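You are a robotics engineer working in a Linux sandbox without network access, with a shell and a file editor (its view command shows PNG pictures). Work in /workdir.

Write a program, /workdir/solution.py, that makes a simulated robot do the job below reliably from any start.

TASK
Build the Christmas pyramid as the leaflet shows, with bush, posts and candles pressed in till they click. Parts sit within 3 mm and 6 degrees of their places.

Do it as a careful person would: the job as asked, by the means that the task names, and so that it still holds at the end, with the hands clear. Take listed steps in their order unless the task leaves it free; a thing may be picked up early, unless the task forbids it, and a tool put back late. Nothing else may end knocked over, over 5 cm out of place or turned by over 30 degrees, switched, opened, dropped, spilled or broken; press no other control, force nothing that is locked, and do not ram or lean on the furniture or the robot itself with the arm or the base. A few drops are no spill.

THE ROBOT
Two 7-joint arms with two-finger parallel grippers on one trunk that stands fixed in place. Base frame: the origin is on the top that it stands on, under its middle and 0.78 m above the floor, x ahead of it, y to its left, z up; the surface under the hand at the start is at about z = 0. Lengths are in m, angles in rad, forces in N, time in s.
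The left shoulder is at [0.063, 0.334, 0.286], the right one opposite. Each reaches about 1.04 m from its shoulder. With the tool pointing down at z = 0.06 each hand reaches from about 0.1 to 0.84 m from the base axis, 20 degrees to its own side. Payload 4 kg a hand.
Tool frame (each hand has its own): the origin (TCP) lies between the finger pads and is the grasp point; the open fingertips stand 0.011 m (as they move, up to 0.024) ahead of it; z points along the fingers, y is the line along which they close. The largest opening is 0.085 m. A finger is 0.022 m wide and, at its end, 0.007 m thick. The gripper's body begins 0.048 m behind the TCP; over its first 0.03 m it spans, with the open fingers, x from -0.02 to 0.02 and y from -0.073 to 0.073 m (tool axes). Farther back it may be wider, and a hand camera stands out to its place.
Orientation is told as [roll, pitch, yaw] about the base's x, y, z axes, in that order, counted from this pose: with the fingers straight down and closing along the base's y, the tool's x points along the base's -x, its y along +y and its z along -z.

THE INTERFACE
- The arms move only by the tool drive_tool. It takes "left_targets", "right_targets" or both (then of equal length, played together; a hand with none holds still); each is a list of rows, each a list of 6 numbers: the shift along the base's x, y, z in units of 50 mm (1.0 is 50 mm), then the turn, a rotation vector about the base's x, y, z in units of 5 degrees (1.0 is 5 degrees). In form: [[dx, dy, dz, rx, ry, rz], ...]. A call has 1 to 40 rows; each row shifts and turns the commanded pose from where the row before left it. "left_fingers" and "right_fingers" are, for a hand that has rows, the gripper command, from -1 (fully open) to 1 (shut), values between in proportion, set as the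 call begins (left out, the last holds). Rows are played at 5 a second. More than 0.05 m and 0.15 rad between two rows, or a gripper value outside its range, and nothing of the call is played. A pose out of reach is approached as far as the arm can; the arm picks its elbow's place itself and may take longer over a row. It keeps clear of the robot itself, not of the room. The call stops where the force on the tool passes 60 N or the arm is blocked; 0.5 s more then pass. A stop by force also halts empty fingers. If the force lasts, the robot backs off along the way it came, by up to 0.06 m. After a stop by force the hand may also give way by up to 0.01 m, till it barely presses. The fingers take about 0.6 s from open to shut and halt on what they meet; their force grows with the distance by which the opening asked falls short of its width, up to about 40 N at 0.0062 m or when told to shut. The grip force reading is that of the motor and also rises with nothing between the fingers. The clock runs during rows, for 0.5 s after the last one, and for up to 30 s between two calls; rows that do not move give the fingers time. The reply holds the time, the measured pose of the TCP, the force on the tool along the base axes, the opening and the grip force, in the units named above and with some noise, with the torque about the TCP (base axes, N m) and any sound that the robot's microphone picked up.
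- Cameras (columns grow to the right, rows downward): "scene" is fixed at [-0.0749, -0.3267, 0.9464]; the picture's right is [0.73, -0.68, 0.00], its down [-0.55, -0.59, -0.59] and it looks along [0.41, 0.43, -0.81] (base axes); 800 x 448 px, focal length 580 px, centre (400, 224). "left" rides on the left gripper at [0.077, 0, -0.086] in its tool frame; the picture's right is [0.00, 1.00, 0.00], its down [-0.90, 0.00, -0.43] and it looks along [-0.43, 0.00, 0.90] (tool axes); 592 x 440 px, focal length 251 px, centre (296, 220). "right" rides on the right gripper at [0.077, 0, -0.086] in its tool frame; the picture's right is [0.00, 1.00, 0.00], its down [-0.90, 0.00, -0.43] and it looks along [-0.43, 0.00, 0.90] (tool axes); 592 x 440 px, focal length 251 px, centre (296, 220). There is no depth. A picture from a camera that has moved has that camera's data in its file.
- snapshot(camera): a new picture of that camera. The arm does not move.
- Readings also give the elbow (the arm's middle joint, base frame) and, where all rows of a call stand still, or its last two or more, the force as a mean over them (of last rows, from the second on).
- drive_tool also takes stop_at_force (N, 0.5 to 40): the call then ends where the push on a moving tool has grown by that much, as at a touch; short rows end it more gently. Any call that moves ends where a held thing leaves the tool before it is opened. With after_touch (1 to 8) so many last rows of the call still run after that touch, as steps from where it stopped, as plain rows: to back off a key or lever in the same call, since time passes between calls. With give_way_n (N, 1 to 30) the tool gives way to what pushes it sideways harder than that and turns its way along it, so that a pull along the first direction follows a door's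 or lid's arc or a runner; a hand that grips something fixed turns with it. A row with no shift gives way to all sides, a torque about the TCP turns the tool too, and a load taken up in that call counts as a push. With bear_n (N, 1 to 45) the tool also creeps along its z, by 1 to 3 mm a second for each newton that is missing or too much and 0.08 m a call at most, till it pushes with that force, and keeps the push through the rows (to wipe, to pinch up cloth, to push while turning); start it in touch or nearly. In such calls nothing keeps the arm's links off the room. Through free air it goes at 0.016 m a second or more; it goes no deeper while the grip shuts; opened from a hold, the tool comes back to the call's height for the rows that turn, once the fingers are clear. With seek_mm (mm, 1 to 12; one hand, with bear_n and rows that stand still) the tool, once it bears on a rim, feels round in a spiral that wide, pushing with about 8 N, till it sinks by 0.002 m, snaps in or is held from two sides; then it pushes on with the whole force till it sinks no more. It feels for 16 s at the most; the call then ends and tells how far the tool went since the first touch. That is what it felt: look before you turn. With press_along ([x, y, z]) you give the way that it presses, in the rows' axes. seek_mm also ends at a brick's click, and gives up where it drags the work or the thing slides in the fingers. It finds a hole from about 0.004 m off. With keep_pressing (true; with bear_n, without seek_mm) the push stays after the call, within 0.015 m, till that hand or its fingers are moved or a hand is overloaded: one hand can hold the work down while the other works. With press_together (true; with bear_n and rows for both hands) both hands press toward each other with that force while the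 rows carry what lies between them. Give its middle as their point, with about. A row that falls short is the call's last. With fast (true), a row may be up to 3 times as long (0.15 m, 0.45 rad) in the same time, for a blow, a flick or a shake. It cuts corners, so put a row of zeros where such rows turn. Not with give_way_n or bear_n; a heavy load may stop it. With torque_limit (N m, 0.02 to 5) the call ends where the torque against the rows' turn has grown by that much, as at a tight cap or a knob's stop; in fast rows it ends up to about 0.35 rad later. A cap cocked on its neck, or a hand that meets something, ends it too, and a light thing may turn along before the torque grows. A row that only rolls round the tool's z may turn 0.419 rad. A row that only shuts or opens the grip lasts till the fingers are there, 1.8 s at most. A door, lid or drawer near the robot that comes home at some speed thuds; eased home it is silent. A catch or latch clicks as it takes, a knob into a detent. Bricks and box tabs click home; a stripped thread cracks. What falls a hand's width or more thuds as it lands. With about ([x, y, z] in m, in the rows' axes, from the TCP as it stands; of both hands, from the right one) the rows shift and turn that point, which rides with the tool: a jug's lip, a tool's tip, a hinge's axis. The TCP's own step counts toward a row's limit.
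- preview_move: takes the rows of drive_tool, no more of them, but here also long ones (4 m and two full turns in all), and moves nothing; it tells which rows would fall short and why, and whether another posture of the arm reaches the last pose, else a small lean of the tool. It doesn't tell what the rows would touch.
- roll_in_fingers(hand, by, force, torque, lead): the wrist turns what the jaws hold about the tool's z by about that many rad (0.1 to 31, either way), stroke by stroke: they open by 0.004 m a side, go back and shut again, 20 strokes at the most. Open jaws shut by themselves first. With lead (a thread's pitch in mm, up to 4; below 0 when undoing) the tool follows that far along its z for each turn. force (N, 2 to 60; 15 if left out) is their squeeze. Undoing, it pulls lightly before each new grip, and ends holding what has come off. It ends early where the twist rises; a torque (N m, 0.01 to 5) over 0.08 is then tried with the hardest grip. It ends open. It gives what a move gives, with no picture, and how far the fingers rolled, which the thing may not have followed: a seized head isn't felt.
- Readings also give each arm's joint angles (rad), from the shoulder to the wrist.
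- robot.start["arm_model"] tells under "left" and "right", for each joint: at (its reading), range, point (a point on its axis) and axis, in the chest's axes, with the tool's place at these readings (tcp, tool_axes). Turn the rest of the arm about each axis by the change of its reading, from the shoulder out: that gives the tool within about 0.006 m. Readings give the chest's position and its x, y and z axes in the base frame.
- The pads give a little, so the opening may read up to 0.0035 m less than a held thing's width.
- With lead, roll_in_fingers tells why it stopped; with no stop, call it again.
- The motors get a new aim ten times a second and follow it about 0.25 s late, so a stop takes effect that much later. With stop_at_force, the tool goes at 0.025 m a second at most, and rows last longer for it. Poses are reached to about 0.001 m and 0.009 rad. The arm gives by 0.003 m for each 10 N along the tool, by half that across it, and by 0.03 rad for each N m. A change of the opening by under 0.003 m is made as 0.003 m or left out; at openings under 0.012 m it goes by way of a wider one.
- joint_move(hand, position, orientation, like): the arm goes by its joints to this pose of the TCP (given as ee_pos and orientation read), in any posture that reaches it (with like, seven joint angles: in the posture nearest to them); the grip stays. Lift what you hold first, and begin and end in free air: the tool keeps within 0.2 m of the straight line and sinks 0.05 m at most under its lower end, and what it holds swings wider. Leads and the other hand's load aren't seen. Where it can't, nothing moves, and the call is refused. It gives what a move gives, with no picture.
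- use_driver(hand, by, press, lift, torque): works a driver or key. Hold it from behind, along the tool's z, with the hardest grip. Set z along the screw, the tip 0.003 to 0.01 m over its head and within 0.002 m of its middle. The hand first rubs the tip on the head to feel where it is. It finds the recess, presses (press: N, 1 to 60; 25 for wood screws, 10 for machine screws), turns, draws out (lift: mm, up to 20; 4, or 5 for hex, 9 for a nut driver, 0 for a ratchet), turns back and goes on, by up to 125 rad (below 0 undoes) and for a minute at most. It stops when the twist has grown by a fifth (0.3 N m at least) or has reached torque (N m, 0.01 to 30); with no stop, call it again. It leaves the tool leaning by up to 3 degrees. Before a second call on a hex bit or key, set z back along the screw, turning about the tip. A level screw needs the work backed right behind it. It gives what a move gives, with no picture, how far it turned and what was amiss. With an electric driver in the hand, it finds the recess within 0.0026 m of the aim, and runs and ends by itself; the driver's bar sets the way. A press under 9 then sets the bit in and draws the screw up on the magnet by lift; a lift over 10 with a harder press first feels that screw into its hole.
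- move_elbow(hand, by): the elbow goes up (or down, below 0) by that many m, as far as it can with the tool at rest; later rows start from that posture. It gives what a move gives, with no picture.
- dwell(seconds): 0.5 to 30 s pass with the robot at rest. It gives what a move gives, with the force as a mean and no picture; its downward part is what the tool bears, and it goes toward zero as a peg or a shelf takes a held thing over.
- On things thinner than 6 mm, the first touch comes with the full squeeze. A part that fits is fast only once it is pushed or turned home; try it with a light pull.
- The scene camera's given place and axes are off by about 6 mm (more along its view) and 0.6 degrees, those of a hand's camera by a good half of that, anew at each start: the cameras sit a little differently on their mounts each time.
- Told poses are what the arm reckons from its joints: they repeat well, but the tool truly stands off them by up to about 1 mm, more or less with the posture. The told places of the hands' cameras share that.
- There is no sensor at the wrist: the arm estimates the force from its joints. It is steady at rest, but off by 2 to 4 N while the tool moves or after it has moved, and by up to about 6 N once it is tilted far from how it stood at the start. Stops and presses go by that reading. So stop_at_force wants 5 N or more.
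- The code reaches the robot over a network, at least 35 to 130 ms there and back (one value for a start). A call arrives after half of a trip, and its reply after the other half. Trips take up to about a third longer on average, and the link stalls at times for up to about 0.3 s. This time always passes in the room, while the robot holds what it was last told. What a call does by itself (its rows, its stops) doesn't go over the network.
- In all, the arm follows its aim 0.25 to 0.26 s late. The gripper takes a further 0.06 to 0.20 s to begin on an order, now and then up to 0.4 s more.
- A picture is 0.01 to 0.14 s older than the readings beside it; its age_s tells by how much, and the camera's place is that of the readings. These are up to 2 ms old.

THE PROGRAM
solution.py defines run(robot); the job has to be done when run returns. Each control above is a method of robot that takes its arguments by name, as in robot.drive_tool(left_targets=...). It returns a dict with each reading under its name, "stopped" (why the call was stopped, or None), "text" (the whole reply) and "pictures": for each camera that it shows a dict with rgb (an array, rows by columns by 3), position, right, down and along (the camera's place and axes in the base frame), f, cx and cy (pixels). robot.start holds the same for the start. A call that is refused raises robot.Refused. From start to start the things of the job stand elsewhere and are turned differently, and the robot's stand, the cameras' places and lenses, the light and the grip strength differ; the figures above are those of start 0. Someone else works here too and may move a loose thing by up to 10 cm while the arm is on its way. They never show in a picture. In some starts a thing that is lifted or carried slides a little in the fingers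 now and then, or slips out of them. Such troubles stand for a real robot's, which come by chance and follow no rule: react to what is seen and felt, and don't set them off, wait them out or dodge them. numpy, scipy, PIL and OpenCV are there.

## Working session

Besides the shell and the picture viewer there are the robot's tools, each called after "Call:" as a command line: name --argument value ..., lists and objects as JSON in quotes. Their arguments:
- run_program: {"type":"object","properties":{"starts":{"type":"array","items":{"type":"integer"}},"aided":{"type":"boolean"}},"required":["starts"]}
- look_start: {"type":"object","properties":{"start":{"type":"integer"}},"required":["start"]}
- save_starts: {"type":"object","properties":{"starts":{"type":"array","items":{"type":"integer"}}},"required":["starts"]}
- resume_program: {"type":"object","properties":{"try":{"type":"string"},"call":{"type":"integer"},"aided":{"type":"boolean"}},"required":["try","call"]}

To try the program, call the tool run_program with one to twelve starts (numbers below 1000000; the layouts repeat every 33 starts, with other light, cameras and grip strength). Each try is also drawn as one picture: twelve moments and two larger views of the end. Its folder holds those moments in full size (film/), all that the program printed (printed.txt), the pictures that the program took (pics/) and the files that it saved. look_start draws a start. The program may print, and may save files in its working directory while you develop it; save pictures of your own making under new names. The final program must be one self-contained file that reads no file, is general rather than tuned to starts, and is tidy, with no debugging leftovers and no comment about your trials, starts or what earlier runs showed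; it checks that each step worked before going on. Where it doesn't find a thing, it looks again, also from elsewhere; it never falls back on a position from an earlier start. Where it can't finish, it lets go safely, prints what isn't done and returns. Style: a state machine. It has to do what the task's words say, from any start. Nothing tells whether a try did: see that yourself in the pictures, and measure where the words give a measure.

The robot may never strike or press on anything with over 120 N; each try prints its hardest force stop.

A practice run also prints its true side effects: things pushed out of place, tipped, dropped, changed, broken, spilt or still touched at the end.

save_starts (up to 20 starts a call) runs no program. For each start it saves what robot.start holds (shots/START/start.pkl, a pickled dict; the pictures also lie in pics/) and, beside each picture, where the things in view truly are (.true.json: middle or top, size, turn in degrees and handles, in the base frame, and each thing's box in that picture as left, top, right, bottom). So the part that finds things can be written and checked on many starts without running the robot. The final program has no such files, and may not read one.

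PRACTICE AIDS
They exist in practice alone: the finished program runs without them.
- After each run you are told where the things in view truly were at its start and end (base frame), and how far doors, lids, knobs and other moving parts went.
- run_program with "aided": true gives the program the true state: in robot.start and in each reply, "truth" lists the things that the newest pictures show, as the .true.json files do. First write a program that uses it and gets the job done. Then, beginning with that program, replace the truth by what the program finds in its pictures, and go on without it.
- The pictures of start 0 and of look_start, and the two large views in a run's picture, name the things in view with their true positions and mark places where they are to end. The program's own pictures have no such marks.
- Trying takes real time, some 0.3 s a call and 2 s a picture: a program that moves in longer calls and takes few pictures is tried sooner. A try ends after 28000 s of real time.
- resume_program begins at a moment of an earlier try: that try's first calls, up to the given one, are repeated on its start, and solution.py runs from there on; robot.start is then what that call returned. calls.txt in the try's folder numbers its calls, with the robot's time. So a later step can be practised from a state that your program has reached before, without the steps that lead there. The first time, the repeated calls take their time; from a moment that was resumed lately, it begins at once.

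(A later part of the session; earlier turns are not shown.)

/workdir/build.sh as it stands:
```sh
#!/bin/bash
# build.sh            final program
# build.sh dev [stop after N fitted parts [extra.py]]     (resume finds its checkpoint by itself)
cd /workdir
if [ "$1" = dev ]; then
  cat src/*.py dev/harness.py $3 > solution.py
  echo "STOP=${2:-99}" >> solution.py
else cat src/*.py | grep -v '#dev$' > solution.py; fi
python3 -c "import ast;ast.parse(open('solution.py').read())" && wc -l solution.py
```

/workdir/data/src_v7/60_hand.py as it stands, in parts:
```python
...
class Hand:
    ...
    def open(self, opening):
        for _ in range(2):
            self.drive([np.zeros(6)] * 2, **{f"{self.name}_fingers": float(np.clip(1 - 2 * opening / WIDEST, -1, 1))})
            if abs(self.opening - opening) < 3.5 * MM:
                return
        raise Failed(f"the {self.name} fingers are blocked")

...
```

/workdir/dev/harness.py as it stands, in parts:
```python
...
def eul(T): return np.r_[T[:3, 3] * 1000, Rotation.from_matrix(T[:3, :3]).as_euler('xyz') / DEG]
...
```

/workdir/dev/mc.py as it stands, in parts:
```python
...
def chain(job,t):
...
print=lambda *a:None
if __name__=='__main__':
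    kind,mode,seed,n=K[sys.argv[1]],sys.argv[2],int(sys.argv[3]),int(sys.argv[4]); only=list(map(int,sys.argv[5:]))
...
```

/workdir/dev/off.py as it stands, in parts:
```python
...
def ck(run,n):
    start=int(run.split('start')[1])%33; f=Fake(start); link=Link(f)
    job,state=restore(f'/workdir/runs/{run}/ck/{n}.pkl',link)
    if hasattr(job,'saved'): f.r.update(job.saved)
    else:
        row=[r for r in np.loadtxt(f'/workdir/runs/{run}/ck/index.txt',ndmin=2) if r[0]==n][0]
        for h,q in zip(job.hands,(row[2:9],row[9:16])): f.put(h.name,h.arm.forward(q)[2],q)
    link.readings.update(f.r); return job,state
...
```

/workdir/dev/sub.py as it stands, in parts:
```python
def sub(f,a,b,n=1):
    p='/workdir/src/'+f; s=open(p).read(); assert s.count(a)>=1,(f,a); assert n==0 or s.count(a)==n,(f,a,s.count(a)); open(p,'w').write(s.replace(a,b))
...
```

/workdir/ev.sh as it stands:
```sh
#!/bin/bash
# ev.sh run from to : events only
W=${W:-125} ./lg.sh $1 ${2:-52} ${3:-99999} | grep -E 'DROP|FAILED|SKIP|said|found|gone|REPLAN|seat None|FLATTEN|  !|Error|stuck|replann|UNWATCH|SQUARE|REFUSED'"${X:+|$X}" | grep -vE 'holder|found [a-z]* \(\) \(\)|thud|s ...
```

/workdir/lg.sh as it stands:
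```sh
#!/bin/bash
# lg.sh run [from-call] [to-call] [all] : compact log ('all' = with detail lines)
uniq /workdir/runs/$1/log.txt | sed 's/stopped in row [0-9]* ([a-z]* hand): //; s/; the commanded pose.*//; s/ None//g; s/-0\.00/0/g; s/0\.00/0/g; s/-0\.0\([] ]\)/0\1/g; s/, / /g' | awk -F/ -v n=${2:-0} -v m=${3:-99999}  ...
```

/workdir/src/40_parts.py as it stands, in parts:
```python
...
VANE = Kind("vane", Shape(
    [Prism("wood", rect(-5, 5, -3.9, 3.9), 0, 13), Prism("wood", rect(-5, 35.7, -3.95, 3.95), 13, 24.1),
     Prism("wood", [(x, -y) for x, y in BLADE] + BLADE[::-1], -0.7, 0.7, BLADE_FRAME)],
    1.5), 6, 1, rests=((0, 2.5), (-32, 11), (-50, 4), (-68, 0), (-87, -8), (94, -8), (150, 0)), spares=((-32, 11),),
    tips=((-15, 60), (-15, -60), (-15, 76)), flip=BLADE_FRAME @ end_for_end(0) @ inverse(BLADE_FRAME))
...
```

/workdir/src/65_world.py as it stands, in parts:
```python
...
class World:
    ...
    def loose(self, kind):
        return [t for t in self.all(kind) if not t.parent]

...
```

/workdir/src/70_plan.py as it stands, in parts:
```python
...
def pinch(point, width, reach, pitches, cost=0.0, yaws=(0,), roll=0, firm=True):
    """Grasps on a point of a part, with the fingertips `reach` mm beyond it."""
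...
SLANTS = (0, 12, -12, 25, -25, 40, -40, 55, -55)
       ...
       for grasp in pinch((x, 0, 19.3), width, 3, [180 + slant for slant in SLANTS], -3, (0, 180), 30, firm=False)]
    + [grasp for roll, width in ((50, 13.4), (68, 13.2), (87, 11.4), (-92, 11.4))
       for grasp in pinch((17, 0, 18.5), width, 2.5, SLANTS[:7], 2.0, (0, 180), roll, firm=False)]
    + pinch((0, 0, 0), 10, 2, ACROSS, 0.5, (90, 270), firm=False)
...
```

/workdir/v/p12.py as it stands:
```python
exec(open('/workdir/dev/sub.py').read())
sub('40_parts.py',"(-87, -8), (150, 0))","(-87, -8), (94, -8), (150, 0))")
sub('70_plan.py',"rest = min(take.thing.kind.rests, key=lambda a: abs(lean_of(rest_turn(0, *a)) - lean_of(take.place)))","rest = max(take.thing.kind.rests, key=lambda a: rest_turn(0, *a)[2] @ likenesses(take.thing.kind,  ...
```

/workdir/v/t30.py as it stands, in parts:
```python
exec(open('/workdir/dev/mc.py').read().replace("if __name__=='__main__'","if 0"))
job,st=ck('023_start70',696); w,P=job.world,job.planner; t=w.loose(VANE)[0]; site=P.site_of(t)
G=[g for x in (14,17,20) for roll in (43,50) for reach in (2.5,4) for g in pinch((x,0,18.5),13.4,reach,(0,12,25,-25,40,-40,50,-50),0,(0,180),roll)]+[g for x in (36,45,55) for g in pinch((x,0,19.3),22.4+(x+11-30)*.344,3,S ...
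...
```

```bash
cd /workdir && cat src/40_parts.py && cat src/45_gripper.py && cat src/60_hand.py
```

```text
# ---------------------------------------------------------------- the kit (sizes in mm, origin under the middle)

MAT_TOP = 9 * MM
POST_SOCKETS = [(0, 68), (0, -68)]
CANDLE_CUPS = [(69.4, 54.2), (69.4, -54.2), (-69.4, 54.2), (-69.4, -54.2)]
SPRUCE_RINGS = [tuple(36 * c[:2]) for c in circle(3)]
VANE_SOCKETS = [pose(20 * MM * c, turn(Z * k * 60 * DEG)) for k, c in enumerate(circle(6))]
BLADE_FRAME = pose((0, 0, 19.3 * MM), turn(X * 30 * DEG))
BLADE = [(29.8, 11.2), (88, 21.2), (93.7, 19.7), (98, 15.7), (100, 10.5)]


def end_for_end(length):
    return pose(length * MM * Z, turn(X * math.pi))


@dataclass(eq=False)
class Kind:
    name: str
    shape: Shape
    count: int
    folds: int                  # turns about z that look alike; 0 for a round thing
    rests: tuple = ((0, 0),)    # roll and pitch in degrees at which it can lie on a level top
    spares: tuple = ((0, 0),)   # those at which it is set down to be gripped anew
    tips: tuple = ()            # those from which it falls the right way up
    flip: np.ndarray = None     # the half turn after which it looks much the same

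    def turns(self, round_steps=24):
        count = self.folds or round_steps
        return [pose(rotation=turn(Z * k * 2 * math.pi / count)) for k in range(count)]


FOOT = Kind("foot", Shape(
    [Round("brass", 0, 5.7, 110, rims=(False, True)), Round("dark", 5.7, 20, 108, 105, rims=(False, True)),
     Round("dark", 20, 28, 14.5, bore=10.1)]
    + [Round("wood", 20, 30, 11.6, bore=4.9, at=at) for at in POST_SOCKETS]
    + [Round("brass", 20, 31, 9.6, bore=6.9, at=at) for at in CANDLE_CUPS]
    + [Round("brass", 20, 22, 11.5, 16.5, at=at, rims=(False, True)) for at in CANDLE_CUPS], 2.5, "dark"), 1, 2)
BUSH = Kind("bush", Shape([Round("brass", 0, 3, 9.9, rims=(True, False)),
                           Round("brass", 3, 23, 9.9, bore=3.8, rims=(False, True))], 1.5),
            1, 0, rests=((0, 0), (0, 90)), spares=((0, 0), (0, 90)), tips=((0, 20),), flip=end_for_end(23))
SPINDLE = Kind("spindle", Shape([Round("steel", 0, 152.5, 3.65), Round("steel", 22, 25, 9),
                                 Round("steel", 152.5, 176, 2.4)], 1.5),
               1, 0, rests=((0, 0), (0, 92.5)), spares=((0, 92.5),))
TURNTABLE = Kind("turntable", Shape(
    [Round("white", 0, 6, 52), Round("wood", 6, 28, 10, bore=3.9)]
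    + [Round("wood", 6, 12, 12.5, bore=9.2, at=at) for at in SPRUCE_RINGS], 2, "white"), 1, 3)
SPRUCE = Kind("spruce", Shape([Round("dark", 0, 13, 8.4), Round("green", 13, 26, 12.6, 8.3),
                               Round("green", 26, 39, 11.2, 5.6), Round("green", 39, 58, 8.3, 0.6)], 1.5),
              3, 0, rests=((0, 0), (0, 97)), spares=((0, 0), (0, 97)))
POST = Kind("post", Shape(
    [Round("wood", 0, 10, 4.6), Round("wood", 10, 12.8, 8.35, rims=(True, False)), Round("red", 12.8, 16.3, 8.6)]
    + turned("wood", [(16.3, 8.35), (23.5, 6.5), (31, 8.2), (50, 7.4), (92, 7.4), (111.5, 8.1), (117, 6.5), (124.9, 8.35)])
    + [Round("red", 124.9, 128.4, 8.6), Round("wood", 128.4, 131.6, 8.35, rims=(False, True)),
       Round("wood", 131.6, 147, 3.2)]),
    2, 0, rests=((0, 0), (0, 90)), spares=((0, 90),), flip=end_for_end(141.2))
BEAM = Kind("beam", Shape([Prism("dark", rect(-85, 85, -13, 13), 0, 11)]
                          + [Round("dark", 10, 11, r, at=(x, 0), rims=(False, True))
                             for x, r in ((-68, 3.8), (0, 4.5), (68, 3.8))]),
            1, 2, rests=((0, 0), (0, 9)))
CANDLE = Kind("candle", Shape([Round("red", 0, 62.5, 6.8, rims=(True, False)),
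                               Round("red", 62.5, 70, 6.8, 2, rims=(False, False))], 1.5),
              4, 0, rests=((0, 0), (0, 90)), spares=((0, 0), (0, 90)), flip=end_for_end(68))
HUB = Kind("hub", Shape(
    [Round("red", 0, 6, 29), Round("red", 6, 36, 8.6, bore=3.0)]
    + [Prism("red", rect(-7.4, 7.4, -6.4, 6.4), 6, 18, frame, rect(-5.3, 5.3, -4.25, 4.25)) for frame in VANE_SOCKETS],
    1.5), 1, 6, rests=((0, 0), (0, 92), (0, 137)), tips=((0, 25), (0, 45)))
VANE = Kind("vane", Shape(
    [Prism("wood", rect(-5, 5, -3.9, 3.9), 0, 13), Prism("wood", rect(-5, 35.7, -3.95, 3.95), 13, 24.1),
     Prism("wood", [(x, -y) for x, y in BLADE] + BLADE[::-1], -0.7, 0.7, BLADE_FRAME)],
    1.5), 6, 1, rests=((0, 2.5), (-32, 11), (-50, 4), (-68, 0), (-87, -8), (94, -8), (150, 0)), spares=((-32, 11),),
    tips=((-15, 60), (-15, -60), (-15, 76)), flip=BLADE_FRAME @ end_for_end(0) @ inverse(BLADE_FRAME))
VANE_HOLDER = Kind("vane holder", Shape([Prism("wood", rect(-8.2, 8.2, -7.4, 7.4), 0, 12, None, rect(-5.2, 5.2, -4.2, 4.2))],
                                        1.5), 6, 2)
STANDS = {kind: Shape([Round("wood", 0, height, radius)])
          for kind, height, radius in ((SPINDLE, 16, 12), (POST, 9, 12), (CANDLE, 7, 11.6))}


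@functools.cache
def stood(kind):
    """A slim part together with the stand that it comes in."""
    return Kind(kind.name, Shape(kind.shape.solids + STANDS[kind].solids, 2, kind.shape.main_paint), kind.count, 0)

# ---------------------------------------------------------------- the hand (tool frame)

LENS = pose((0.0768, 0.0, -0.0858), np.array([[0, -0.9026, -0.4305], [1, 0, 0], [0, -0.4305, 0.9026]]))
WIDEST = 0.085
SIDEWAYS = pose(rotation=np.array([Y, Z, X]).T)


def fingertip(opening):
    """How far the fingertips stand ahead of the TCP."""
    return math.sqrt(0.0565 ** 2 - (opening / 2 - 0.005) ** 2) - 0.0322


def bar(a, b, radius):
    """The outline of a link between two pivots."""
    along = unit(np.subtract(b, a)) * radius
    side = np.array([-along[1], along[0]])
    corners = [(-1, -0.5), (-0.5, -1), (0.5, -1), (1, -0.5), (1, 0.5), (0.5, 1), (-0.5, 1), (-1, 0.5)]
    return [(b if u > 0 else a) + u * along + v * side for u, v in corners]


@functools.cache
def hand_solids(half):
    """The fingers, the body and the camera, with the pads `half` mm from the middle."""
    tip = fingertip(2 * half * MM) / MM
    bend = math.acos((half - 5) / 56.5) - math.acos(37.5 / 56.5) - 0.13
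    crank = (30.6 + 31.8 * math.cos(bend), -83.1 + 31.8 * math.sin(bend))
    outer, inner = (half + 25.7, tip - 51), (half + 7.8, tip - 44.6)
    fingers = []
    for frame in (SIDEWAYS, pose(rotation=turn(Z * math.pi)) @ SIDEWAYS):
        fingers += [Prism("pad", rect(half, half + 7.5, tip - 38, tip), -11, 11, frame),
                    Prism("pad", [(half + 7, tip - 48), outer, (half + 12, tip - 24), (half + 7, tip - 18)], -8, 8, frame),
                    Prism("pad", bar(crank, outer, 7), -13.5, 13.5, frame),
                    Prism("pad", bar((12.7, -76.6), inner, 6), -19.5, 19.5, frame)]
    body = [Prism("pad", rect(-20, 20, -38, 38), -80, -62), Prism("pad", rect(-31, 31, -40, 40), -100, -78),
            Round("pad", -145, -100, 40), Round("pad", -240, -145, 44), Round("pad", -350, -240, 60)]
    camera = [Prism("pad", rect(-22, 22, -16, 16), -27, 3, LENS), Prism("pad", rect(30, 70, -10, 10), -125, -100),
              Prism("pad", rect(-58, -25, -20, 20), -118, -74), Prism("pad", rect(25, 75, -49, 49), -168, -133)]
    return fingers, body, camera


@functools.cache
def hand_shape(half):
    return Shape(sum(hand_solids(half), []), 8)


def half_mm(opening):
    return round(min(opening, WIDEST) / (2 * MM))


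@functools.cache
def jaws_shape(half):
    """The part of the hand that its own camera sees."""
    fingers, body, _ = hand_solids(half)
    return Shape(fingers + body[:2], 8)


# ---------------------------------------------------------------- the arms

GIVE = 0.44 * MM    # by which an arm yields to each newton


class Failed(Exception):
    """Something did not go as planned; the state machine takes it from there."""


class NoWay(Failed):
    """A hand cannot get to a pose."""


class Refusal(NoWay):
    """The robot has refused a call."""


class Link:
    """The robot, with its newest readings."""

    def __init__(self, robot):
        self.robot, self.readings = robot, dict(robot.start)
        self.clicked = False

    def call(self, control, **arguments):
        try:
            reply = getattr(self.robot, control)(**arguments)
        except self.robot.Refused as refusal:
            raise Refusal(f"{control} was refused: {refusal}") from refusal
        self.readings.update(reply)
        for sound in re.findall(r"snap|click|pop", str(reply.get("heard"))):
            self.clicked = sound != "pop"
        return reply


class Hand:
    """One arm with its gripper, its camera and the part that it holds."""

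    def __init__(self, link, name):
        self.link, self.name, self.side = link, name, 1 if name == "left" else -1
        self.arm = Kinematics(link.readings["arm_model"][name], np.array(link.readings["chest position"]))
        self.mount = Mount()
        self.other = self.load = self.grip = None
        self.parking = pose((0.30, 0.63 * self.side, 0.33), tool_turn(math.pi + 0.5 * self.side))
        self.parked_links = self.links(self.arm.best(self.parking)[0])

    def reading(self, key):
        return np.array(self.link.readings[f"{self.name}_{key}"], float)

    @property
    def tool(self):
        return pose(self.reading("ee_pos"), Rotation.from_euler("xyz", self.reading("orientation")).as_matrix() @ DOWN)

    @property
    def joints(self):
        return self.reading("joint angles")

    @property
    def opening(self):
        return float(self.reading("grip_width"))

    @property
    def shape(self):
        return hand_shape(half_mm(self.opening))

    @property
    def held(self):
        """The pose of the part in the fingers."""
        return self.tool @ self.grip

    @property
    def has_lost_load(self):
        return self.load is not None and self.opening < 2 * MM

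    def links(self, joints):
        """The arm and the hand as ample capsules: two ends and a radius each."""
        elbow, wrist, tool = self.arm.forward(joints)
        return [(self.arm.shoulder, elbow, 0.08), (elbow, wrist, 0.08), (wrist, carry(tool, -0.06 * Z), 0.1)]

    def call(self, control, **arguments):
        reply = self.link.call(control, **arguments)
        if self.load:
            self.load.place = self.held
            if reply.get("stopped"):
                self.link.call("dwell", seconds=1.0)
            if self.has_lost_load:
                raise Failed(f"the {self.load.kind.name} slipped out")
        return reply

    def drive(self, moves, **options):
        """Plays moves of a shift and a turn each, one in a row, and lets the arm settle."""
        rows = np.array([*moves, np.zeros(6)]) / np.repeat([0.05, 5 * DEG], 3)
        return self.call("drive_tool", **{f"{self.name}_targets": rows.tolist()}, **options)

    def step(self, shift, spin=(0, 0, 0), speed=0.12, **options):
        """Shifts and turns the tool in a straight line."""
        count = max(np.linalg.norm(shift) / (0.2 * speed), np.linalg.norm(spin) / 0.1)
        count = min(39, max(1, math.ceil(count)))
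        return self.drive([np.r_[shift, spin] / count] * count, **options)

    def move(self, goal, speed=0.12, **options):
        for _ in range(2):
            stopped = self.step(*np.split(difference(self.tool, goal), 2), speed, **options)["stopped"]
            if stopped or gap(self.tool, goal)[0] < 1.5 * MM:
                break
        self.expect(goal)

    def follow(self, tools):
        """Passes through tool poses that lie close together."""
        self.drive([difference(a, b) for a, b in itertools.pairwise([self.tool, *tools])], stop_at_force=12)
        self.expect(tools[-1])

    def sink(self, direction, way, force=4.0):
        """Feels forward in short strides until a force builds up or a click sounds, and leaves no push behind."""
        start, idle, clicked = self.tool[:3, 3], self.reading("wrist_force"), self.link.clicked
        asked = lag = 0.0
        while asked < way - 0.1 * MM and lag < force * GIVE and self.link.clicked == clicked:
            stride = min(4.5 * MM, way - asked)
            if self.step(stride * direction, speed=0.025)["stopped"]:
                raise Failed(f"the {self.name} hand was stopped")
            asked += stride
            lag = asked - (self.tool[:3, 3] - start) @ direction
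            log('    sink', asked * 1000, 'lag', lag * 1000, self.reading('wrist_force') - idle, detail=True)  #dev
            if (idle - self.reading("wrist_force")) @ direction > force + 4:
                break
        if lag > 1.2 * MM:
            self.step(-(lag - 0.3 * MM) * direction, speed=0.05)

    def move_joints(self, goal, joints):
        """Goes straight from joint angles to joint angles; a swing that is too wide for one call is halved."""
        path = np.array([self.arm.forward(posture)[2][:3, 3] for posture in np.linspace(self.joints, joints, 9)])
        ends = path[[0, -1]]
        if segment_distance(path, *ends).max() > 0.17 or path[:, 2].min() < ends[:, 2].min() - 0.04:
            middle = (self.joints + joints) / 2
            self.move_joints(self.arm.forward(middle)[2], middle)
            self.move_joints(goal, joints)
            return
        self.call("joint_move", hand=self.name, position=goal[:3, 3].tolist(), like=joints.tolist(),
                  orientation=roll_pitch_yaw(goal[:3, :3] @ DOWN))
        self.expect(goal)

    def expect(self, goal):
        distance, angle = gap(self.tool, goal)
        if distance > 4 * MM or angle > 2.5 * DEG:
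            raise NoWay(f"the {self.name} hand ended {distance / MM:.0f} mm and {angle / DEG:.0f} degrees short")

    def shut(self):
        self.drive([np.zeros(6)] * 2, **{f"{self.name}_fingers": 1.0})

    def open(self, opening):
        for _ in range(2):
            self.drive([np.zeros(6)] * 2, **{f"{self.name}_fingers": float(np.clip(1 - 2 * opening / WIDEST, -1, 1))})
            if abs(self.opening - opening) < 3.5 * MM:
                return
        raise Failed(f"the {self.name} fingers are blocked")

    def look(self):
        picture = self.call("snapshot", camera=self.name)["pictures"][self.name]
        loads = [hand.load.body for hand in (self, self.other) if hand.load]
        return View(picture, self.mount, self.opening, [*loads, (self.other.shape, self.other.tool)])
```

```bash
cd /workdir && cat src/65_world.py
```

```text
# ---------------------------------------------------------------- what stands where

SURE = 2    # after so many doubts a fitted part counts as missing


@dataclass(eq=False)
class Thing:
    kind: Kind
    place: np.ndarray
    parent: object = None       # the thing that it has been fitted to
    seat: int = None
    fast: bool = False          # it has been pressed home
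    doubts: int = 0             # how often in a row it was looked for in its seat and not seen

    @property
    def doubted(self):
        return self.doubts >= SURE

    @property
    def body(self):
        return self.kind.shape, self.place

    @property
    def middle(self):
        return carry(self.place, self.kind.shape.middle)


def block(x0, x1, y0, y1, height):
    """A keep-out zone on the table; sizes in m."""
    return Shape([Prism("pad", np.array(rect(x0, x1, y0, y1)) / MM, -50, height / MM)], 200), pose()


def nearness(shape, place, bodies, far=0.025):
    """How near a shape comes to some bodies, up to `far`."""
    back, points = inverse(place), carry(place, shape.sparse)
    low, high = points.min(0) - far, points.max(0) + far
    for (other, where), distance in zip(bodies, shape.distance(carry(back, middles(bodies)))):
        if distance - other.radius < far:
            skin = carry(where, other.skin)
            skin = skin[((skin > low) & (skin < high)).all(1)]
            if len(skin):
                far = min(far, shape.distance(carry(back, skin)).min())
    return far


class World:
    """The parts, and the zones that the hands keep out of."""

    def __init__(self, hands):
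        self.hands, self.things, self.stands = hands, [], []
        self.mat = None
        self.zones = [block(-0.2, 1.0, -0.9, 0.9, 0.19), block(0.58, 1.0, -0.5, 0.5, 0.28)]

    def fence(self, leeway=0.0):
        """Sets the zones round the leaflet behind the mat and the clutter beside it, the latter drawn back by a leeway."""
        corners = carry(self.mat[1], self.mat[0].solids[0].outline)
        right, back = corners[:, 1].min() - leeway, corners[:, 0].max()
        leaflet = Shape([Prism("pad", [(0, -50), (300, -50), (300, 275), (150, 275), (0, 10)], -185, 185,
                               pose(rotation=np.array([X, Z, -Y]).T))], 200)
        self.zones = [(leaflet, pose((back, self.first(FOOT).place[1, 3], 0))),
                      block(0.44, 0.9, right - 0.6, right - 0.025, 0.075), block(0.1, 0.9, right - 0.6, right - 0.13, 0.16),
                      block(0.1, 0.44, right - 0.6, right - 0.035, 0.055)]

    def all(self, kind):
        return [t for t in self.things if t.kind is kind]

    def first(self, kind):
        return next(iter(self.all(kind)), None)

    def fitted(self, kind):
        return [t for t in self.all(kind) if t.parent]

    def loose(self, kind):
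        return [t for t in self.all(kind) if not t.parent]

    def missing(self, kind):
        return kind.count - sum(not t.doubted for t in self.all(kind))

    def bodies(self, *skipped):
        return [t.body for t in self.things if t not in skipped] + self.stands

    def add(self, kind, place):
        """Notes a loose part; if all of its kind were counted, it is one that has left its seat."""
        if len(self.all(kind)) == kind.count:
            self.remove(next(t for t in self.all(kind) if t.doubted))
        self.things.append(Thing(kind, place))

    def remove(self, thing):
        for child in [t for t in self.things if t.parent is thing]:
            self.remove(child)
        self.things.remove(thing)

    def shift(self, thing, place):
        """Moves a thing together with all that has been fitted to it."""
        for child in self.things:
            if child.parent is thing:
                self.shift(child, place @ inverse(thing.place) @ child.place)
        thing.place = place

    def floor(self, point, kind):
        """The height of what a loose part would lie on."""
        if kind is FOOT:
            return MAT_TOP
        slab, place = self.mat
        if math.dist(point[:2], self.first(FOOT).place[:2, 3]) < 0.1:
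            return MAT_TOP + 20 * MM
        return MAT_TOP if slab.distance(carry(inverse(place), [(point[0], point[1], 0)]))[0] < 0 else 0.0

    def height(self, shape, place):
        """How far a shape stays over the table and the mat."""
        points = carry(place, shape.sparse)
        if self.mat is None or points[:, 2].min() > 0.04:
            return points[:, 2].min()
        return min(points[:, 2].min(), self.mat[0].distance(carry(inverse(self.mat[1]), points)).min())

    def robot_room(self, shape, place, other_arm):
        """How near a shape comes to the trunk and to the links of the other arm."""
        links = [(0 * Z, 0.13 * Z, 0.075), (0.13 * Z, 0.9 * Z - 0.07 * X, 0.045), *other_arm,
                 *((level(hand.arm.shoulder), hand.arm.shoulder, 0.062) for hand in self.hands)]
        points = carry(place, shape.sparse)
        return min(segment_distance(points, a, b).min() - radius for a, b, radius in links)

    def zone_room(self, points):
        return np.min([zone.distance(carry(inverse(where), points)) for zone, where in self.zones], 0)

    def clearance(self, shape, place, other_arm, skipped=None):
        """How near a shape comes to the things and the zones; negative too where it touches the robot."""
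        robot = self.robot_room(shape, place, other_arm)
        if robot < 0:
            return robot
        return min(nearness(shape, place, self.bodies(skipped)), self.zone_room(carry(place, shape.sparse)).min())

    def forearm_room(self, hand, joints):
        elbow, wrist, _ = hand.arm.forward(joints)
        if min(elbow[2], wrist[2]) > 0.36:
            return math.inf
        spine = np.linspace(elbow, wrist, 12)
        return min(shape.distance(carry(inverse(where), spine)).min() for shape, where in self.zones + self.bodies()) - 0.06

    def room(self, hand, tool):
        """The least distance of a hand and its load, at this tool pose, from anything."""
        bodies, other_arm = [(hand.shape, tool)], hand.other.links(hand.other.joints)
        if hand.load:
            bodies.append((hand.load.kind.shape, tool @ hand.grip))
        return min(min(self.clearance(*body, other_arm, hand.load), self.height(*body)) for body in bodies)

    def passable(self, hand, start, goal, margin):
        """Whether a straight move keeps a margin, or at least the room that it starts with."""
        distance, angle = gap(start, goal)
        room = self.room(hand, start)
        margin, share = min(margin, room - 0.5 * MM), 0.0
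        while share < 1 and room > margin:
            share = min(1.0, share + max(room, 8 * MM) / max(distance + 0.15 * angle, MM))
            room = self.room(hand, between(start, goal, share))
        return room > margin

    def way_out(self, thing):
        """How far a part has to go straight up to come clear of the things round it."""
        for rise in np.arange(0.02, 0.2, 0.005):
            if nearness(thing.kind.shape, shifted(thing.place, rise * Z), self.bodies(thing)) > 4 * MM:
                return rise + 5 * MM
        return 0.025


# ---------------------------------------------------------------- getting about

def clearings(world, hand, tool, joints, margin):
    """Ways from a pose to where the hand has room to swing: upward, and inward where the arm cannot rise."""
    inward, corners, slope = unit(level(hand.arm.shoulder - tool[:3, 3])), [tool], None
    for rise in (0, 0.03, 0.03, 0.04, 0.05, 0.06, 0.07):
        if rise and corners[-1][2, 3] > 0.4:
            return
        for share in (0, 1, 2.5):
            raised = shifted(corners[-1], rise * (Z + share * inward))
            posture = hand.arm.glide(joints, raised)
            if posture is not None and (not rise or world.passable(hand, corners[-1], raised, 1 * MM)):
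                break
        else:
            return
        if rise:
            corners, slope, joints = (corners[:-1] if share == slope else corners) + [raised], share, posture
        if world.room(hand, raised) > margin:
            yield corners, joints


def swingable(world, hand, first, last, margin):
    """Whether the straight way from one posture to another is clear and stays over the table."""
    way = max(abs(last - first).max(), 4 * gap(hand.arm.forward(first)[2], hand.arm.forward(last)[2])[0])
    path = [first + share * (last - first) for share in steps(way, 4 * margin)]
    tools = [hand.arm.forward(posture)[2] for posture in path]
    return (all(tool[0, 3] > 0 and abs(tool[1, 3]) < 0.85 and tool[2, 3] < 0.75 for tool in tools)
            and all(world.room(hand, tool) > margin for tool in tools[::3] + tools[1::3] + tools[2::3])
            and all(world.forearm_room(hand, posture) > 0.01 for posture in path))


def routes(world, hand, start, joints, goal, margin):
    """Clear ways between two tool poses: up as little as needed, across by the joints, and down."""
    posture, cost = hand.arm.best(goal)
    if cost == math.inf:
        return
    pairs = itertools.product(clearings(world, hand, start, joints, margin), clearings(world, hand, goal, posture, margin))
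    for (up, first), (down, last) in sorted(pairs, key=lambda pair: sum(way[-1][2, 3] for way, _ in pair)):
        if swingable(world, hand, first, last, margin):
            yield up[1:], down[::-1], last


def travel(world, hand, goal, margin=0.02):
    """Takes a hand to a tool pose; the way is planned anew if the arm takes another posture as it rises."""
    for _ in range(3):
        up, down, joints = next(routes(world, hand, hand.tool, hand.joints, goal, margin), ((), (), None))
        for tool in up:
            hand.move(tool)
        if up and not swingable(world, hand, hand.joints, joints, 0.8 * margin):
            continue
        if not down:
            break
        hand.move_joints(down[0], joints)
        for tool in down[1:]:
            hand.move(tool)
        return
    raise NoWay(f"the {hand.name} hand has no clear way")


def go(world, hand, goal):
    """Moves a hand straight to a pose close by; else it travels there, if need be by way of open air."""
    distance, angle = gap(hand.tool, goal)
    if (distance < 0.2 and angle < 0.3 and hand.arm.glide(hand.joints, goal) is not None
            and world.passable(hand, hand.tool, goal, 4 * MM)):
        hand.move(goal)
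        return
    vias = [pose((x, y * hand.side, 0.38), tool_turn(math.pi + yaw * hand.side))
            for yaw in (0, -1.3, 1.3) for x, y in ((0.42, 0.2), (0.36, 0.48))]
    refusals = 0
    for margin, via in itertools.product((0.02, 0.011), [None, *vias]):
        try:
            if via is not None:
                if not any(routes(world, hand, via, hand.arm.best(via)[0], goal, margin)):
                    continue
                log('detour', margin, tooleul(via))  #dev
                travel(world, hand, via, margin)
            travel(world, hand, goal, margin)
            return
        except NoWay as trouble:
            refusals += isinstance(trouble, Refusal)
            if refusals == 3:
                break
    raise NoWay(f"the {hand.name} hand has no clear way")


# ---------------------------------------------------------------- where to look from

def facing(point, rotation, distance):
    """The tool pose at which the camera has a point well in view."""
    return pose(point - rotation @ (LENS[:3, 3] + distance * unit((-0.17, 0, 1))), rotation)


def ring(world, hand, point, distance):
    """Tool poses that show a point from many sides."""
    heading, tools = math.pi + 0.5 * math.atan2(*(point - hand.arm.shoulder)[1::-1]), []
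    for yaw, pitch, roll in ((70, 0, 0), (40, 18, 0), (20, 0, 25), (0, -12, 0), (-20, 0, -22), (-50, 15, 0), (-80, 0, 0)):
        rotation = tool_turn(heading + hand.side * yaw * DEG, pitch * DEG, hand.side * roll * DEG)
        choices = (facing(point, rotation, distance + extra) for extra in (0, 0.04, 0.08))
        tools += itertools.islice((t for t in choices if hand.arm.best(t)[1] < 2 and world.room(hand, t) > 0.02), 1)
    return tools


def sees(hand, tool, points, blockers):
    """The share of the points that a hand's camera would have in plain view."""
    camera = tool @ LENS
    seen = carry(inverse(camera), points)
    plain = (abs(seen[:, 0]) < 1.0 * seen[:, 2]) & (abs(seen[:, 1]) < 0.78 * seen[:, 2])
    bodies = [(jaws_shape(half_mm(hand.opening)), tool), *blockers]
    if hand.load:
        bodies.append((hand.load.kind.shape, tool @ hand.grip))
    return (plain & in_sight(points, camera[:3, 3], bodies)).mean()


def viewpoints(world, hand, base, point, skipped, count):
    """Tool poses near a base pose that show a point from directions as different as may be."""
    points, blockers = point + 8 * MM * circle(6), world.bodies(hand.load, *skipped)
    like, choices = hand.arm.best(base)[0], []
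    for rise, reach, way in itertools.product((0.02, 0.06, 0.11), (0.05, 0.09), circle(8)):
        tool = shifted(base, rise * Z + reach * way)
        share = sees(hand, tool, points, blockers)
        if share > 0.6 and hand.arm.best(tool)[1] < math.inf and hand.arm.glide(like, tool) is not None and world.room(hand, tool) > 0.012:
            eye = carry(tool, LENS[:3, 3]) - point
            choices.append((tool, unit(eye), share - 2.5 * np.linalg.norm(eye)))
    chosen, directions = [], [unit(carry(base, LENS[:3, 3]) - point)] if count == 1 else []
    while choices and len(chosen) < count:
        tool, direction, _ = choices.pop(int(np.argmax(
            [merit + 1.5 * min([0.6] + [np.linalg.norm(look - d) for d in directions]) for _, look, merit in choices])))
        chosen.append(tool)
        directions.append(direction)
    return chosen


def slide_information(hand, eye, blockers):
    """How much the edges that an eye sees of a held part tell of its shift and turn between the pads."""
    tool, place = hand.tool, hand.held
    points, tangents, _, _ = hand.load.kind.shape.contour(carry(inverse(place), eye))
    seen = in_sight(carry(place, points), eye, blockers)
    points, tangents = carry(place, points[seen]), tangents[seen] @ place[:3, :3].T
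    normals = np.cross(tangents, points - eye) / ((points - eye) ** 2).sum(1)[:, None]
    rows = np.c_[normals @ tool[:3, (0, 2)], np.cross(points - tool[:3, 3], normals) @ tool[:3, 1] / 0.03]
    return rows.T @ rows


def arms_apart(links, others):
    return min(segment_distance(np.linspace(a, b, 8), c, d).min() - r - s for a, b, r in links for c, d, s in others)


def side_views(world, worker, tools):
    """Poses, best first, from which the other hand sees a held part and keeps clear of the worker at these tool poses."""
    helper, part = worker.other, worker.load
    point, things = (part.middle + part.place[:3, 3]) / 2, world.bodies(part)
    postures = [worker.joints] + [worker.arm.glide(worker.joints, tool) for tool in tools]
    sweep = [link for joints in postures if joints is not None for link in worker.links(joints)]
    jaws = jaws_shape(half_mm(worker.opening)), worker.tool
    known = slide_information(worker, carry(worker.tool, LENS[:3, 3]), [jaws]) + 10 * np.eye(3)
    rim, blockers = carry(world.first(FOOT).place, 0.105 * circle(12) + 0.02 * Z), [(worker.shape, worker.tool), *things]
    choices = []
    for yaw, pitch, spin in itertools.product(steps(16, 1) * 2 * math.pi, (45, 65), (0, -1, 1)):
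        rotation = tool_turn(yaw, pitch * DEG) @ turn(Z * spin * math.pi / 2)
        for distance in (0.23, 0.27, 0.32):
            tool = facing(point, rotation, distance)
            joints, cost = helper.arm.best(tool)
            if (cost < 3 and arms_apart(helper.links(joints), sweep) > 0.015 and world.room(helper, tool) > 0.021
                    and world.forearm_room(helper, joints) > 0.02):
                told = known + slide_information(worker, carry(tool, LENS[:3, 3]), blockers)
                merit = np.log(np.linalg.det(told)) + 2 * min(0.5, sees(helper, tool, rim, []))
                choices.append((merit - 0.3 * cost - 0.3 * abs(joints - helper.joints).max(), tool))
                break
    return [tool for _, tool in sorted(choices, key=lambda choice: -choice[0])]
```

```bash
cd /workdir && mkdir -p data/src_v8 && cp src/*.py data/src_v8/ && python3 - <<'E'
exec(open('dev/sub.py').read())
sub('70_plan.py','''    + [grasp for roll, width in ((50, 13.4), (68, 13.2), (87, 11.4), (-92, 11.4))
       for grasp in pinch((17, 0, 18.5), width, 2.5, SLANTS[:7], 2.0, (0, 180), roll, firm=False)]''','''    + [grasp for x, roll, width in ((17, 50, 13.4), (14, 50, 13.4), (17, 68, 13.2), (17, 87, 11.4), (17, -92, 11.4))
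       for grasp in pinch((x, 0, 18.5), width, 2.5, SLANTS[:7], 2.0, (0, 180), roll, firm=False)]''')
E
./build.sh dev && cat > v/t31.py <<'E'
exec(open('/workdir/dev/mc.py').read().replace("if __name__=='__main__'","if 0"))
job,st=ck('023_start70',696); t=job.world.loose(VANE)[0]
builtins.print(eul(t.place)); t0=time.process_time()
builtins.print(chain(job,t), time.process_time()-t0)
E
python3 v/t31.py; python3 dev/mc.py vane scatter 0 0 413 464 483 539 6 130
```

```text
2670 solution.py
[134.41 270.78   6.27 -42.71   6.3   23.51]
['move', 'fit'] 2.34392655
413 [134, 280, 16, 94, -8, 31] fy -0.08 DEAD 0s
464 [136, 283, 16, 94, -8, 27] fy -0.08 DEAD 0s
483 [255, 253, 16, 94, -8, -165] fy -0.08 DEAD 1s
539 [203, 242, 14, -87, -8, 111] fy -0.08 DEAD 0s
6 [398, 426, 16, 94, -8, 150] fy 0.12 move flat tip fit 2s
130 [382, 407, 14, -87, -8, 163] fy 0.12 DEAD 1s
```

```bash
cd /workdir && ./ev.sh 023_start79 | head -50; echo ======; ./ev.sh 023_start71 | head -30
```

```text
52/95 found turntable (0.64 0.17) ((442 -224 7 0 0 60))
52/95 found hub (0.50 0.26) ((456 271 8 0 0 0))
52/95 found beam (0.77 0.48) ((191 220 7 0 0 90))
52/95 found post (0.56 0.52 0.23) ((471 -10 8 0 0 20) (471 -70 7 0 0 6))
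52/95 found spindle (0.64 0.24) ((471 -131 7 0 0 0))
52/95 found candle (0.76 0.76 0.70 0.63 0.19) ((336 -110 8 0 0 -4) (336 -45 9 0 0 13) (336 -176 8 0 0 -4) (336 -241 8 0 0 -8)
52/95 found spruce (0.55 0.52 0.49) ((185 -139 8 0 0 0) (403 -32 8 0 0 0) (403 -84 8 0 0 0))
52/95 found vane (0.72 0.71 0.68 0.66 0.65 0.64 0.33) ((553 566 0 -32 9 158) (362 585 -1 -33 9 -169) (366 415 8 -4 4 0) (205 
52/95 found bush (0.64 0.28) ((315 277 8 0 0 4))
128/256 REFUSED it found no way there; nothing moved
138/278 REPLAN 0 1.51 (351 105 91 -1 54 -124)
142/281 FAILED ALIGN the foot is not seen
142/281 REPLAN 0 1.51 (351 105 91 -1 54 -124)
148/288 FAILED ALIGN the foot is not seen
148/288 REPLAN 0 3.51 (351 106 91 -1 54 -124)
154/295 FAILED ALIGN the foot is not seen
154/295 REPLAN 0 5.51 (351 106 92 -1 54 -124)
160/302 FAILED ALIGN the foot is not seen
160/302 REPLAN 2.08 (191 -26 44 0 54 -145)
161/305 REFUSED it found no way there; nothing moved
182/352   ! drive_tool the held thing left the tool
190/371 found turntable (0.78 0.12) ((206 -18 9 0 0 38))
413/711   ! drive_tool the force on the tool changed by as much as was asked
413/711 FAILED GRASP the left hand ended 8 mm and 0 degrees short
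422/736 FAILED APPROACH the beam is not where it was
428/748 found beam (0.75 0.45) ((222 130 8 0 0 89))
691/1127 REPLAN 0 0.22 (346 146 235 1 2 120)
814/1324   ! joint_move stopped (left hand): the held thing left the tool
827/1351 found vane (0.71 0.30) ((423 0 31 150 -3 -55))
827/1351 said no way to take a vane to its place
======
62/153 gone hub 0.30 589.20 [455.5 270.7 8.2 0.0 0.0 60.0]
62/153 found spruce (0.42) ((526 -193 14 -160 83 -161))
83/189 found hub (0.56 0.21) ((456 270 8 0 0 60))
91/210 FAILED GRASP the fingers missed the bush
96/218 FAILED APPROACH the bush is not where it was
104/244 found bush (0.81 0.25) ((229 283 8 0 0 -6))
113/262   ! drive_tool the held thing left the tool
123/294 found bush (0.75 0.34) ((230 283 9 0 0 0))
137/318 UNWATCHED 0.77
334/631 FAILED APPROACH the spruce is not where it was
341/652 found spruce (0.57 0.32 0.27) ((444 -221 23 -160 83 -44) (310 -365 17 -178 75 74))
781/1386 REFUSED it found no way there; nothing moved
   x8
781/1386 FAILED ALIGN the left hand has no clear way
781/1386 REPLAN 5 2.36 (375 145 229 0 13 -120)
781/1386 REFUSED it found no way there; nothing moved
   x11
781/1386 FAILED ALIGN the left hand has no clear way
781/1386 REPLAN 4 2.95 (389 119 229 0 13 180)
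781/1386 REFUSED it found no way there; nothing moved
   x11
781/1386 FAILED ALIGN the left hand has no clear way
781/1386 REPLAN 1 3.32 (330 119 228 0 11 0)
```

```bash
cd /workdir && W=200 ./lg.sh 023_start79 100 146 all | grep -v sink | head -70
```

```text
101/203 ~foot 0.61 1060.87 [360.5 120.0 7.7 0.0 0 0]
102/207 ~onlooker (362 -47 190 -65 0 -169)
103/207 ~register 0.63 492.44 [-0.69 -0.26 -0.87 -0.01 -0.01 0.02]
103/207 grip 0.59 330.21 [-2.19 -0.67 1.60 0.23 0.65 0] slid 0.59 [-2.23 -0.71 1.76 0.22 0.66 0.01] was  now 
103/207 ~-- INSERT cpu 79 real 605
104/210 ~  miss [0.17 -0.74 0]
105/211 ~  miss [-0.23 0.16 0]
111/217 ~  in 24.66 hop [0 0] left 0.76 off [0.43 0.33 -0.74]
115/220 ~register 0.65 491.53 [-0.75 -0.12 -1.12 -0.01 -0.01 0.02]
115/220 ~seat? spindle 0 True 0.63 406.48 [-0.02 0.56 -0.63 0.26 0.02 0] 
115/220 FITTED spindle 0  askew 0
115/220 ~-- CHOOSE cpu 79 real 635
115/220 ~cost 8.26 4.75 1.57
115/220 PLAN turntable left seat 0 cost 4.75 1.57 grasp (9 15 32 0 58 60) take (434 -209 39 0 58 120) 30 put (352 105 87 0 58 -120) 30
120/238 close 0.52 181.47 moved [-0.12 -0.77 2.45 -0.03 -0.01 0.17] 
122/240 ~close 0.66 402.44 moved [0.16 -0.74 2.65 -0.04 0 -0.21] 
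125/244 ~grasped 20.10 of 20 [0.49 0.62 -0.95 -0.24 -0.05 -0.11] [0 -2.70 0.70]
126/246 ~-- ALIGN cpu 80 real 661
128/256 REFUSED joint_move was refused: it found no way there; nothing moved
128/256 detour 0.02 (420 200 380 0 0 180)
131/267 foot 0.50 38.45 [359.6 120.9 7.8 0.0 0 -0.2]
133/268 foot 0.27 82.43 [360.7 121.9 7.7 0.0 0 0.4]
135/272 ~onlooker (457 -66 331 -65 0 -146)
136/272 ~register 0.62 420.93 [0.22 0.18 -0.31 0 -0.01 0.01]
136/272 ~spindle 0.53 215.24 [360.4 120.1 30.8 0.6 0.6 0.0] 
136/272 grip 0.59 440.29 [-1.9 0.9 1.3 2.8 4.1 -1.5] slid 0.61 [-2.0 1.0 1.3 2.9 4.2 -1.6] was  now 
138/278 REPLAN 0 1.51 (351 105 91 -1 54 -124)
138/278 ~-- ALIGN cpu 83 real 710
140/279 ~foot 0.56 58.60 [359.8 121.1 7.8 0.0 0 0.0]
142/281 foot 0.32 133.65 [360.5 122.0 7.7 0.0 0 0.1]
142/281 ~said align: the foot is not seen
142/281 FAILED ALIGN the foot is not seen
142/281 ~-- RECOVER cpu 84 real 717
142/281 REPLAN 0 1.51 (351 105 91 -1 54 -124)
146/286 foot 0.55 157.24 [360.2 120.6 8.4 0.0 0 -0.1]
```

```bash
cd /workdir && W=220 ./lg.sh 023_start71 770 790 all | grep -v sink | awk '!s[$0]++' | head -50; grep -n "" runs/023_start71/calls.txt | sed -n 776,792p | cut -c1-260
```

```text
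774/1376 ~flip? vane 1 3.47 27.29
774/1376 ~close 0.78 223.89 moved [-0.98 0.58 0.14 0.31 0.01 -0.73] 
776/1378 ~flip? vane 2 -34.38 25.47
776/1378 ~close 0.82 498.71 moved [-1.25 0.19 1.14 1.27 0.66 -0.18] 
779/1383 ~grasped 8.00 of 7.90 [0.42 -0.23 0.11 0 0.07 0.03] [1.50 -0.50 1.40]
780/1384 ~-- ALIGN cpu 169 real 2176
781/1386 REFUSED joint_move was refused: it found no way there; nothing moved
781/1386 detour 0.02 (420 200 380 0 0 180)
781/1386 detour 0.02 (360 480 380 0 0 180)
781/1386 skipped view the left hand has no clear way
781/1386 ~said align: the left hand has no clear way
781/1386 FAILED ALIGN the left hand has no clear way
781/1386 ~-- RECOVER cpu 170 real 2183
781/1386 REPLAN 5 2.36 (375 145 229 0 13 -120)
781/1386 REPLAN 4 2.95 (389 119 229 0 13 180)
781/1386 REPLAN 1 3.32 (330 119 228 0 11 0)
786/1401 ~foot 0.63 236.49 [360.8 121.0 8.3 0 0 0.6]
788/1403 ~foot 0.64 434.70 [360.9 120.7 7.9 0 0 0.4]
789/1408 ~onlooker (317 -46 303 -65 0 -169)
790/1408 ~register 0.52 254.57 [0 0.13 0.39 0 0 0]
790/1408 ~hub 0.56 1511.85 [360.3 119.6 182.2 -1.4 -0.6 120.0] 
790/1408 grip 0.63 417.69 [1.80 0.27 0.36 -0.92 0.43 -0.30] slid 0.63 [1.83 0.25 0.36 -1.13 0.39 -0.40] was  now 
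790/1408 ~-- INSERT cpu 175 real 2217
776:776 1378.9 s snapshot
777:777 1380.0 s drive_tool
778:778 1382.0 s drive_tool
779:779 1383.4 s drive_tool
780:780 1384.9 s drive_tool
781:781 1386.3 s drive_tool
782:782 1398.2 s joint_move
783:783 1399.4 s drive_tool
784:784 1399.5 s snapshot
785:785 1401.6 s drive_tool
786:786 1401.7 s snapshot
787:787 1403.4 s drive_tool
788:788 1403.5 s snapshot
789:789 1408.0 s joint_move
790:790 1408.1 s snapshot
791:791 1410.4 s drive_tool
792:792 1411.5 s drive_tool
```

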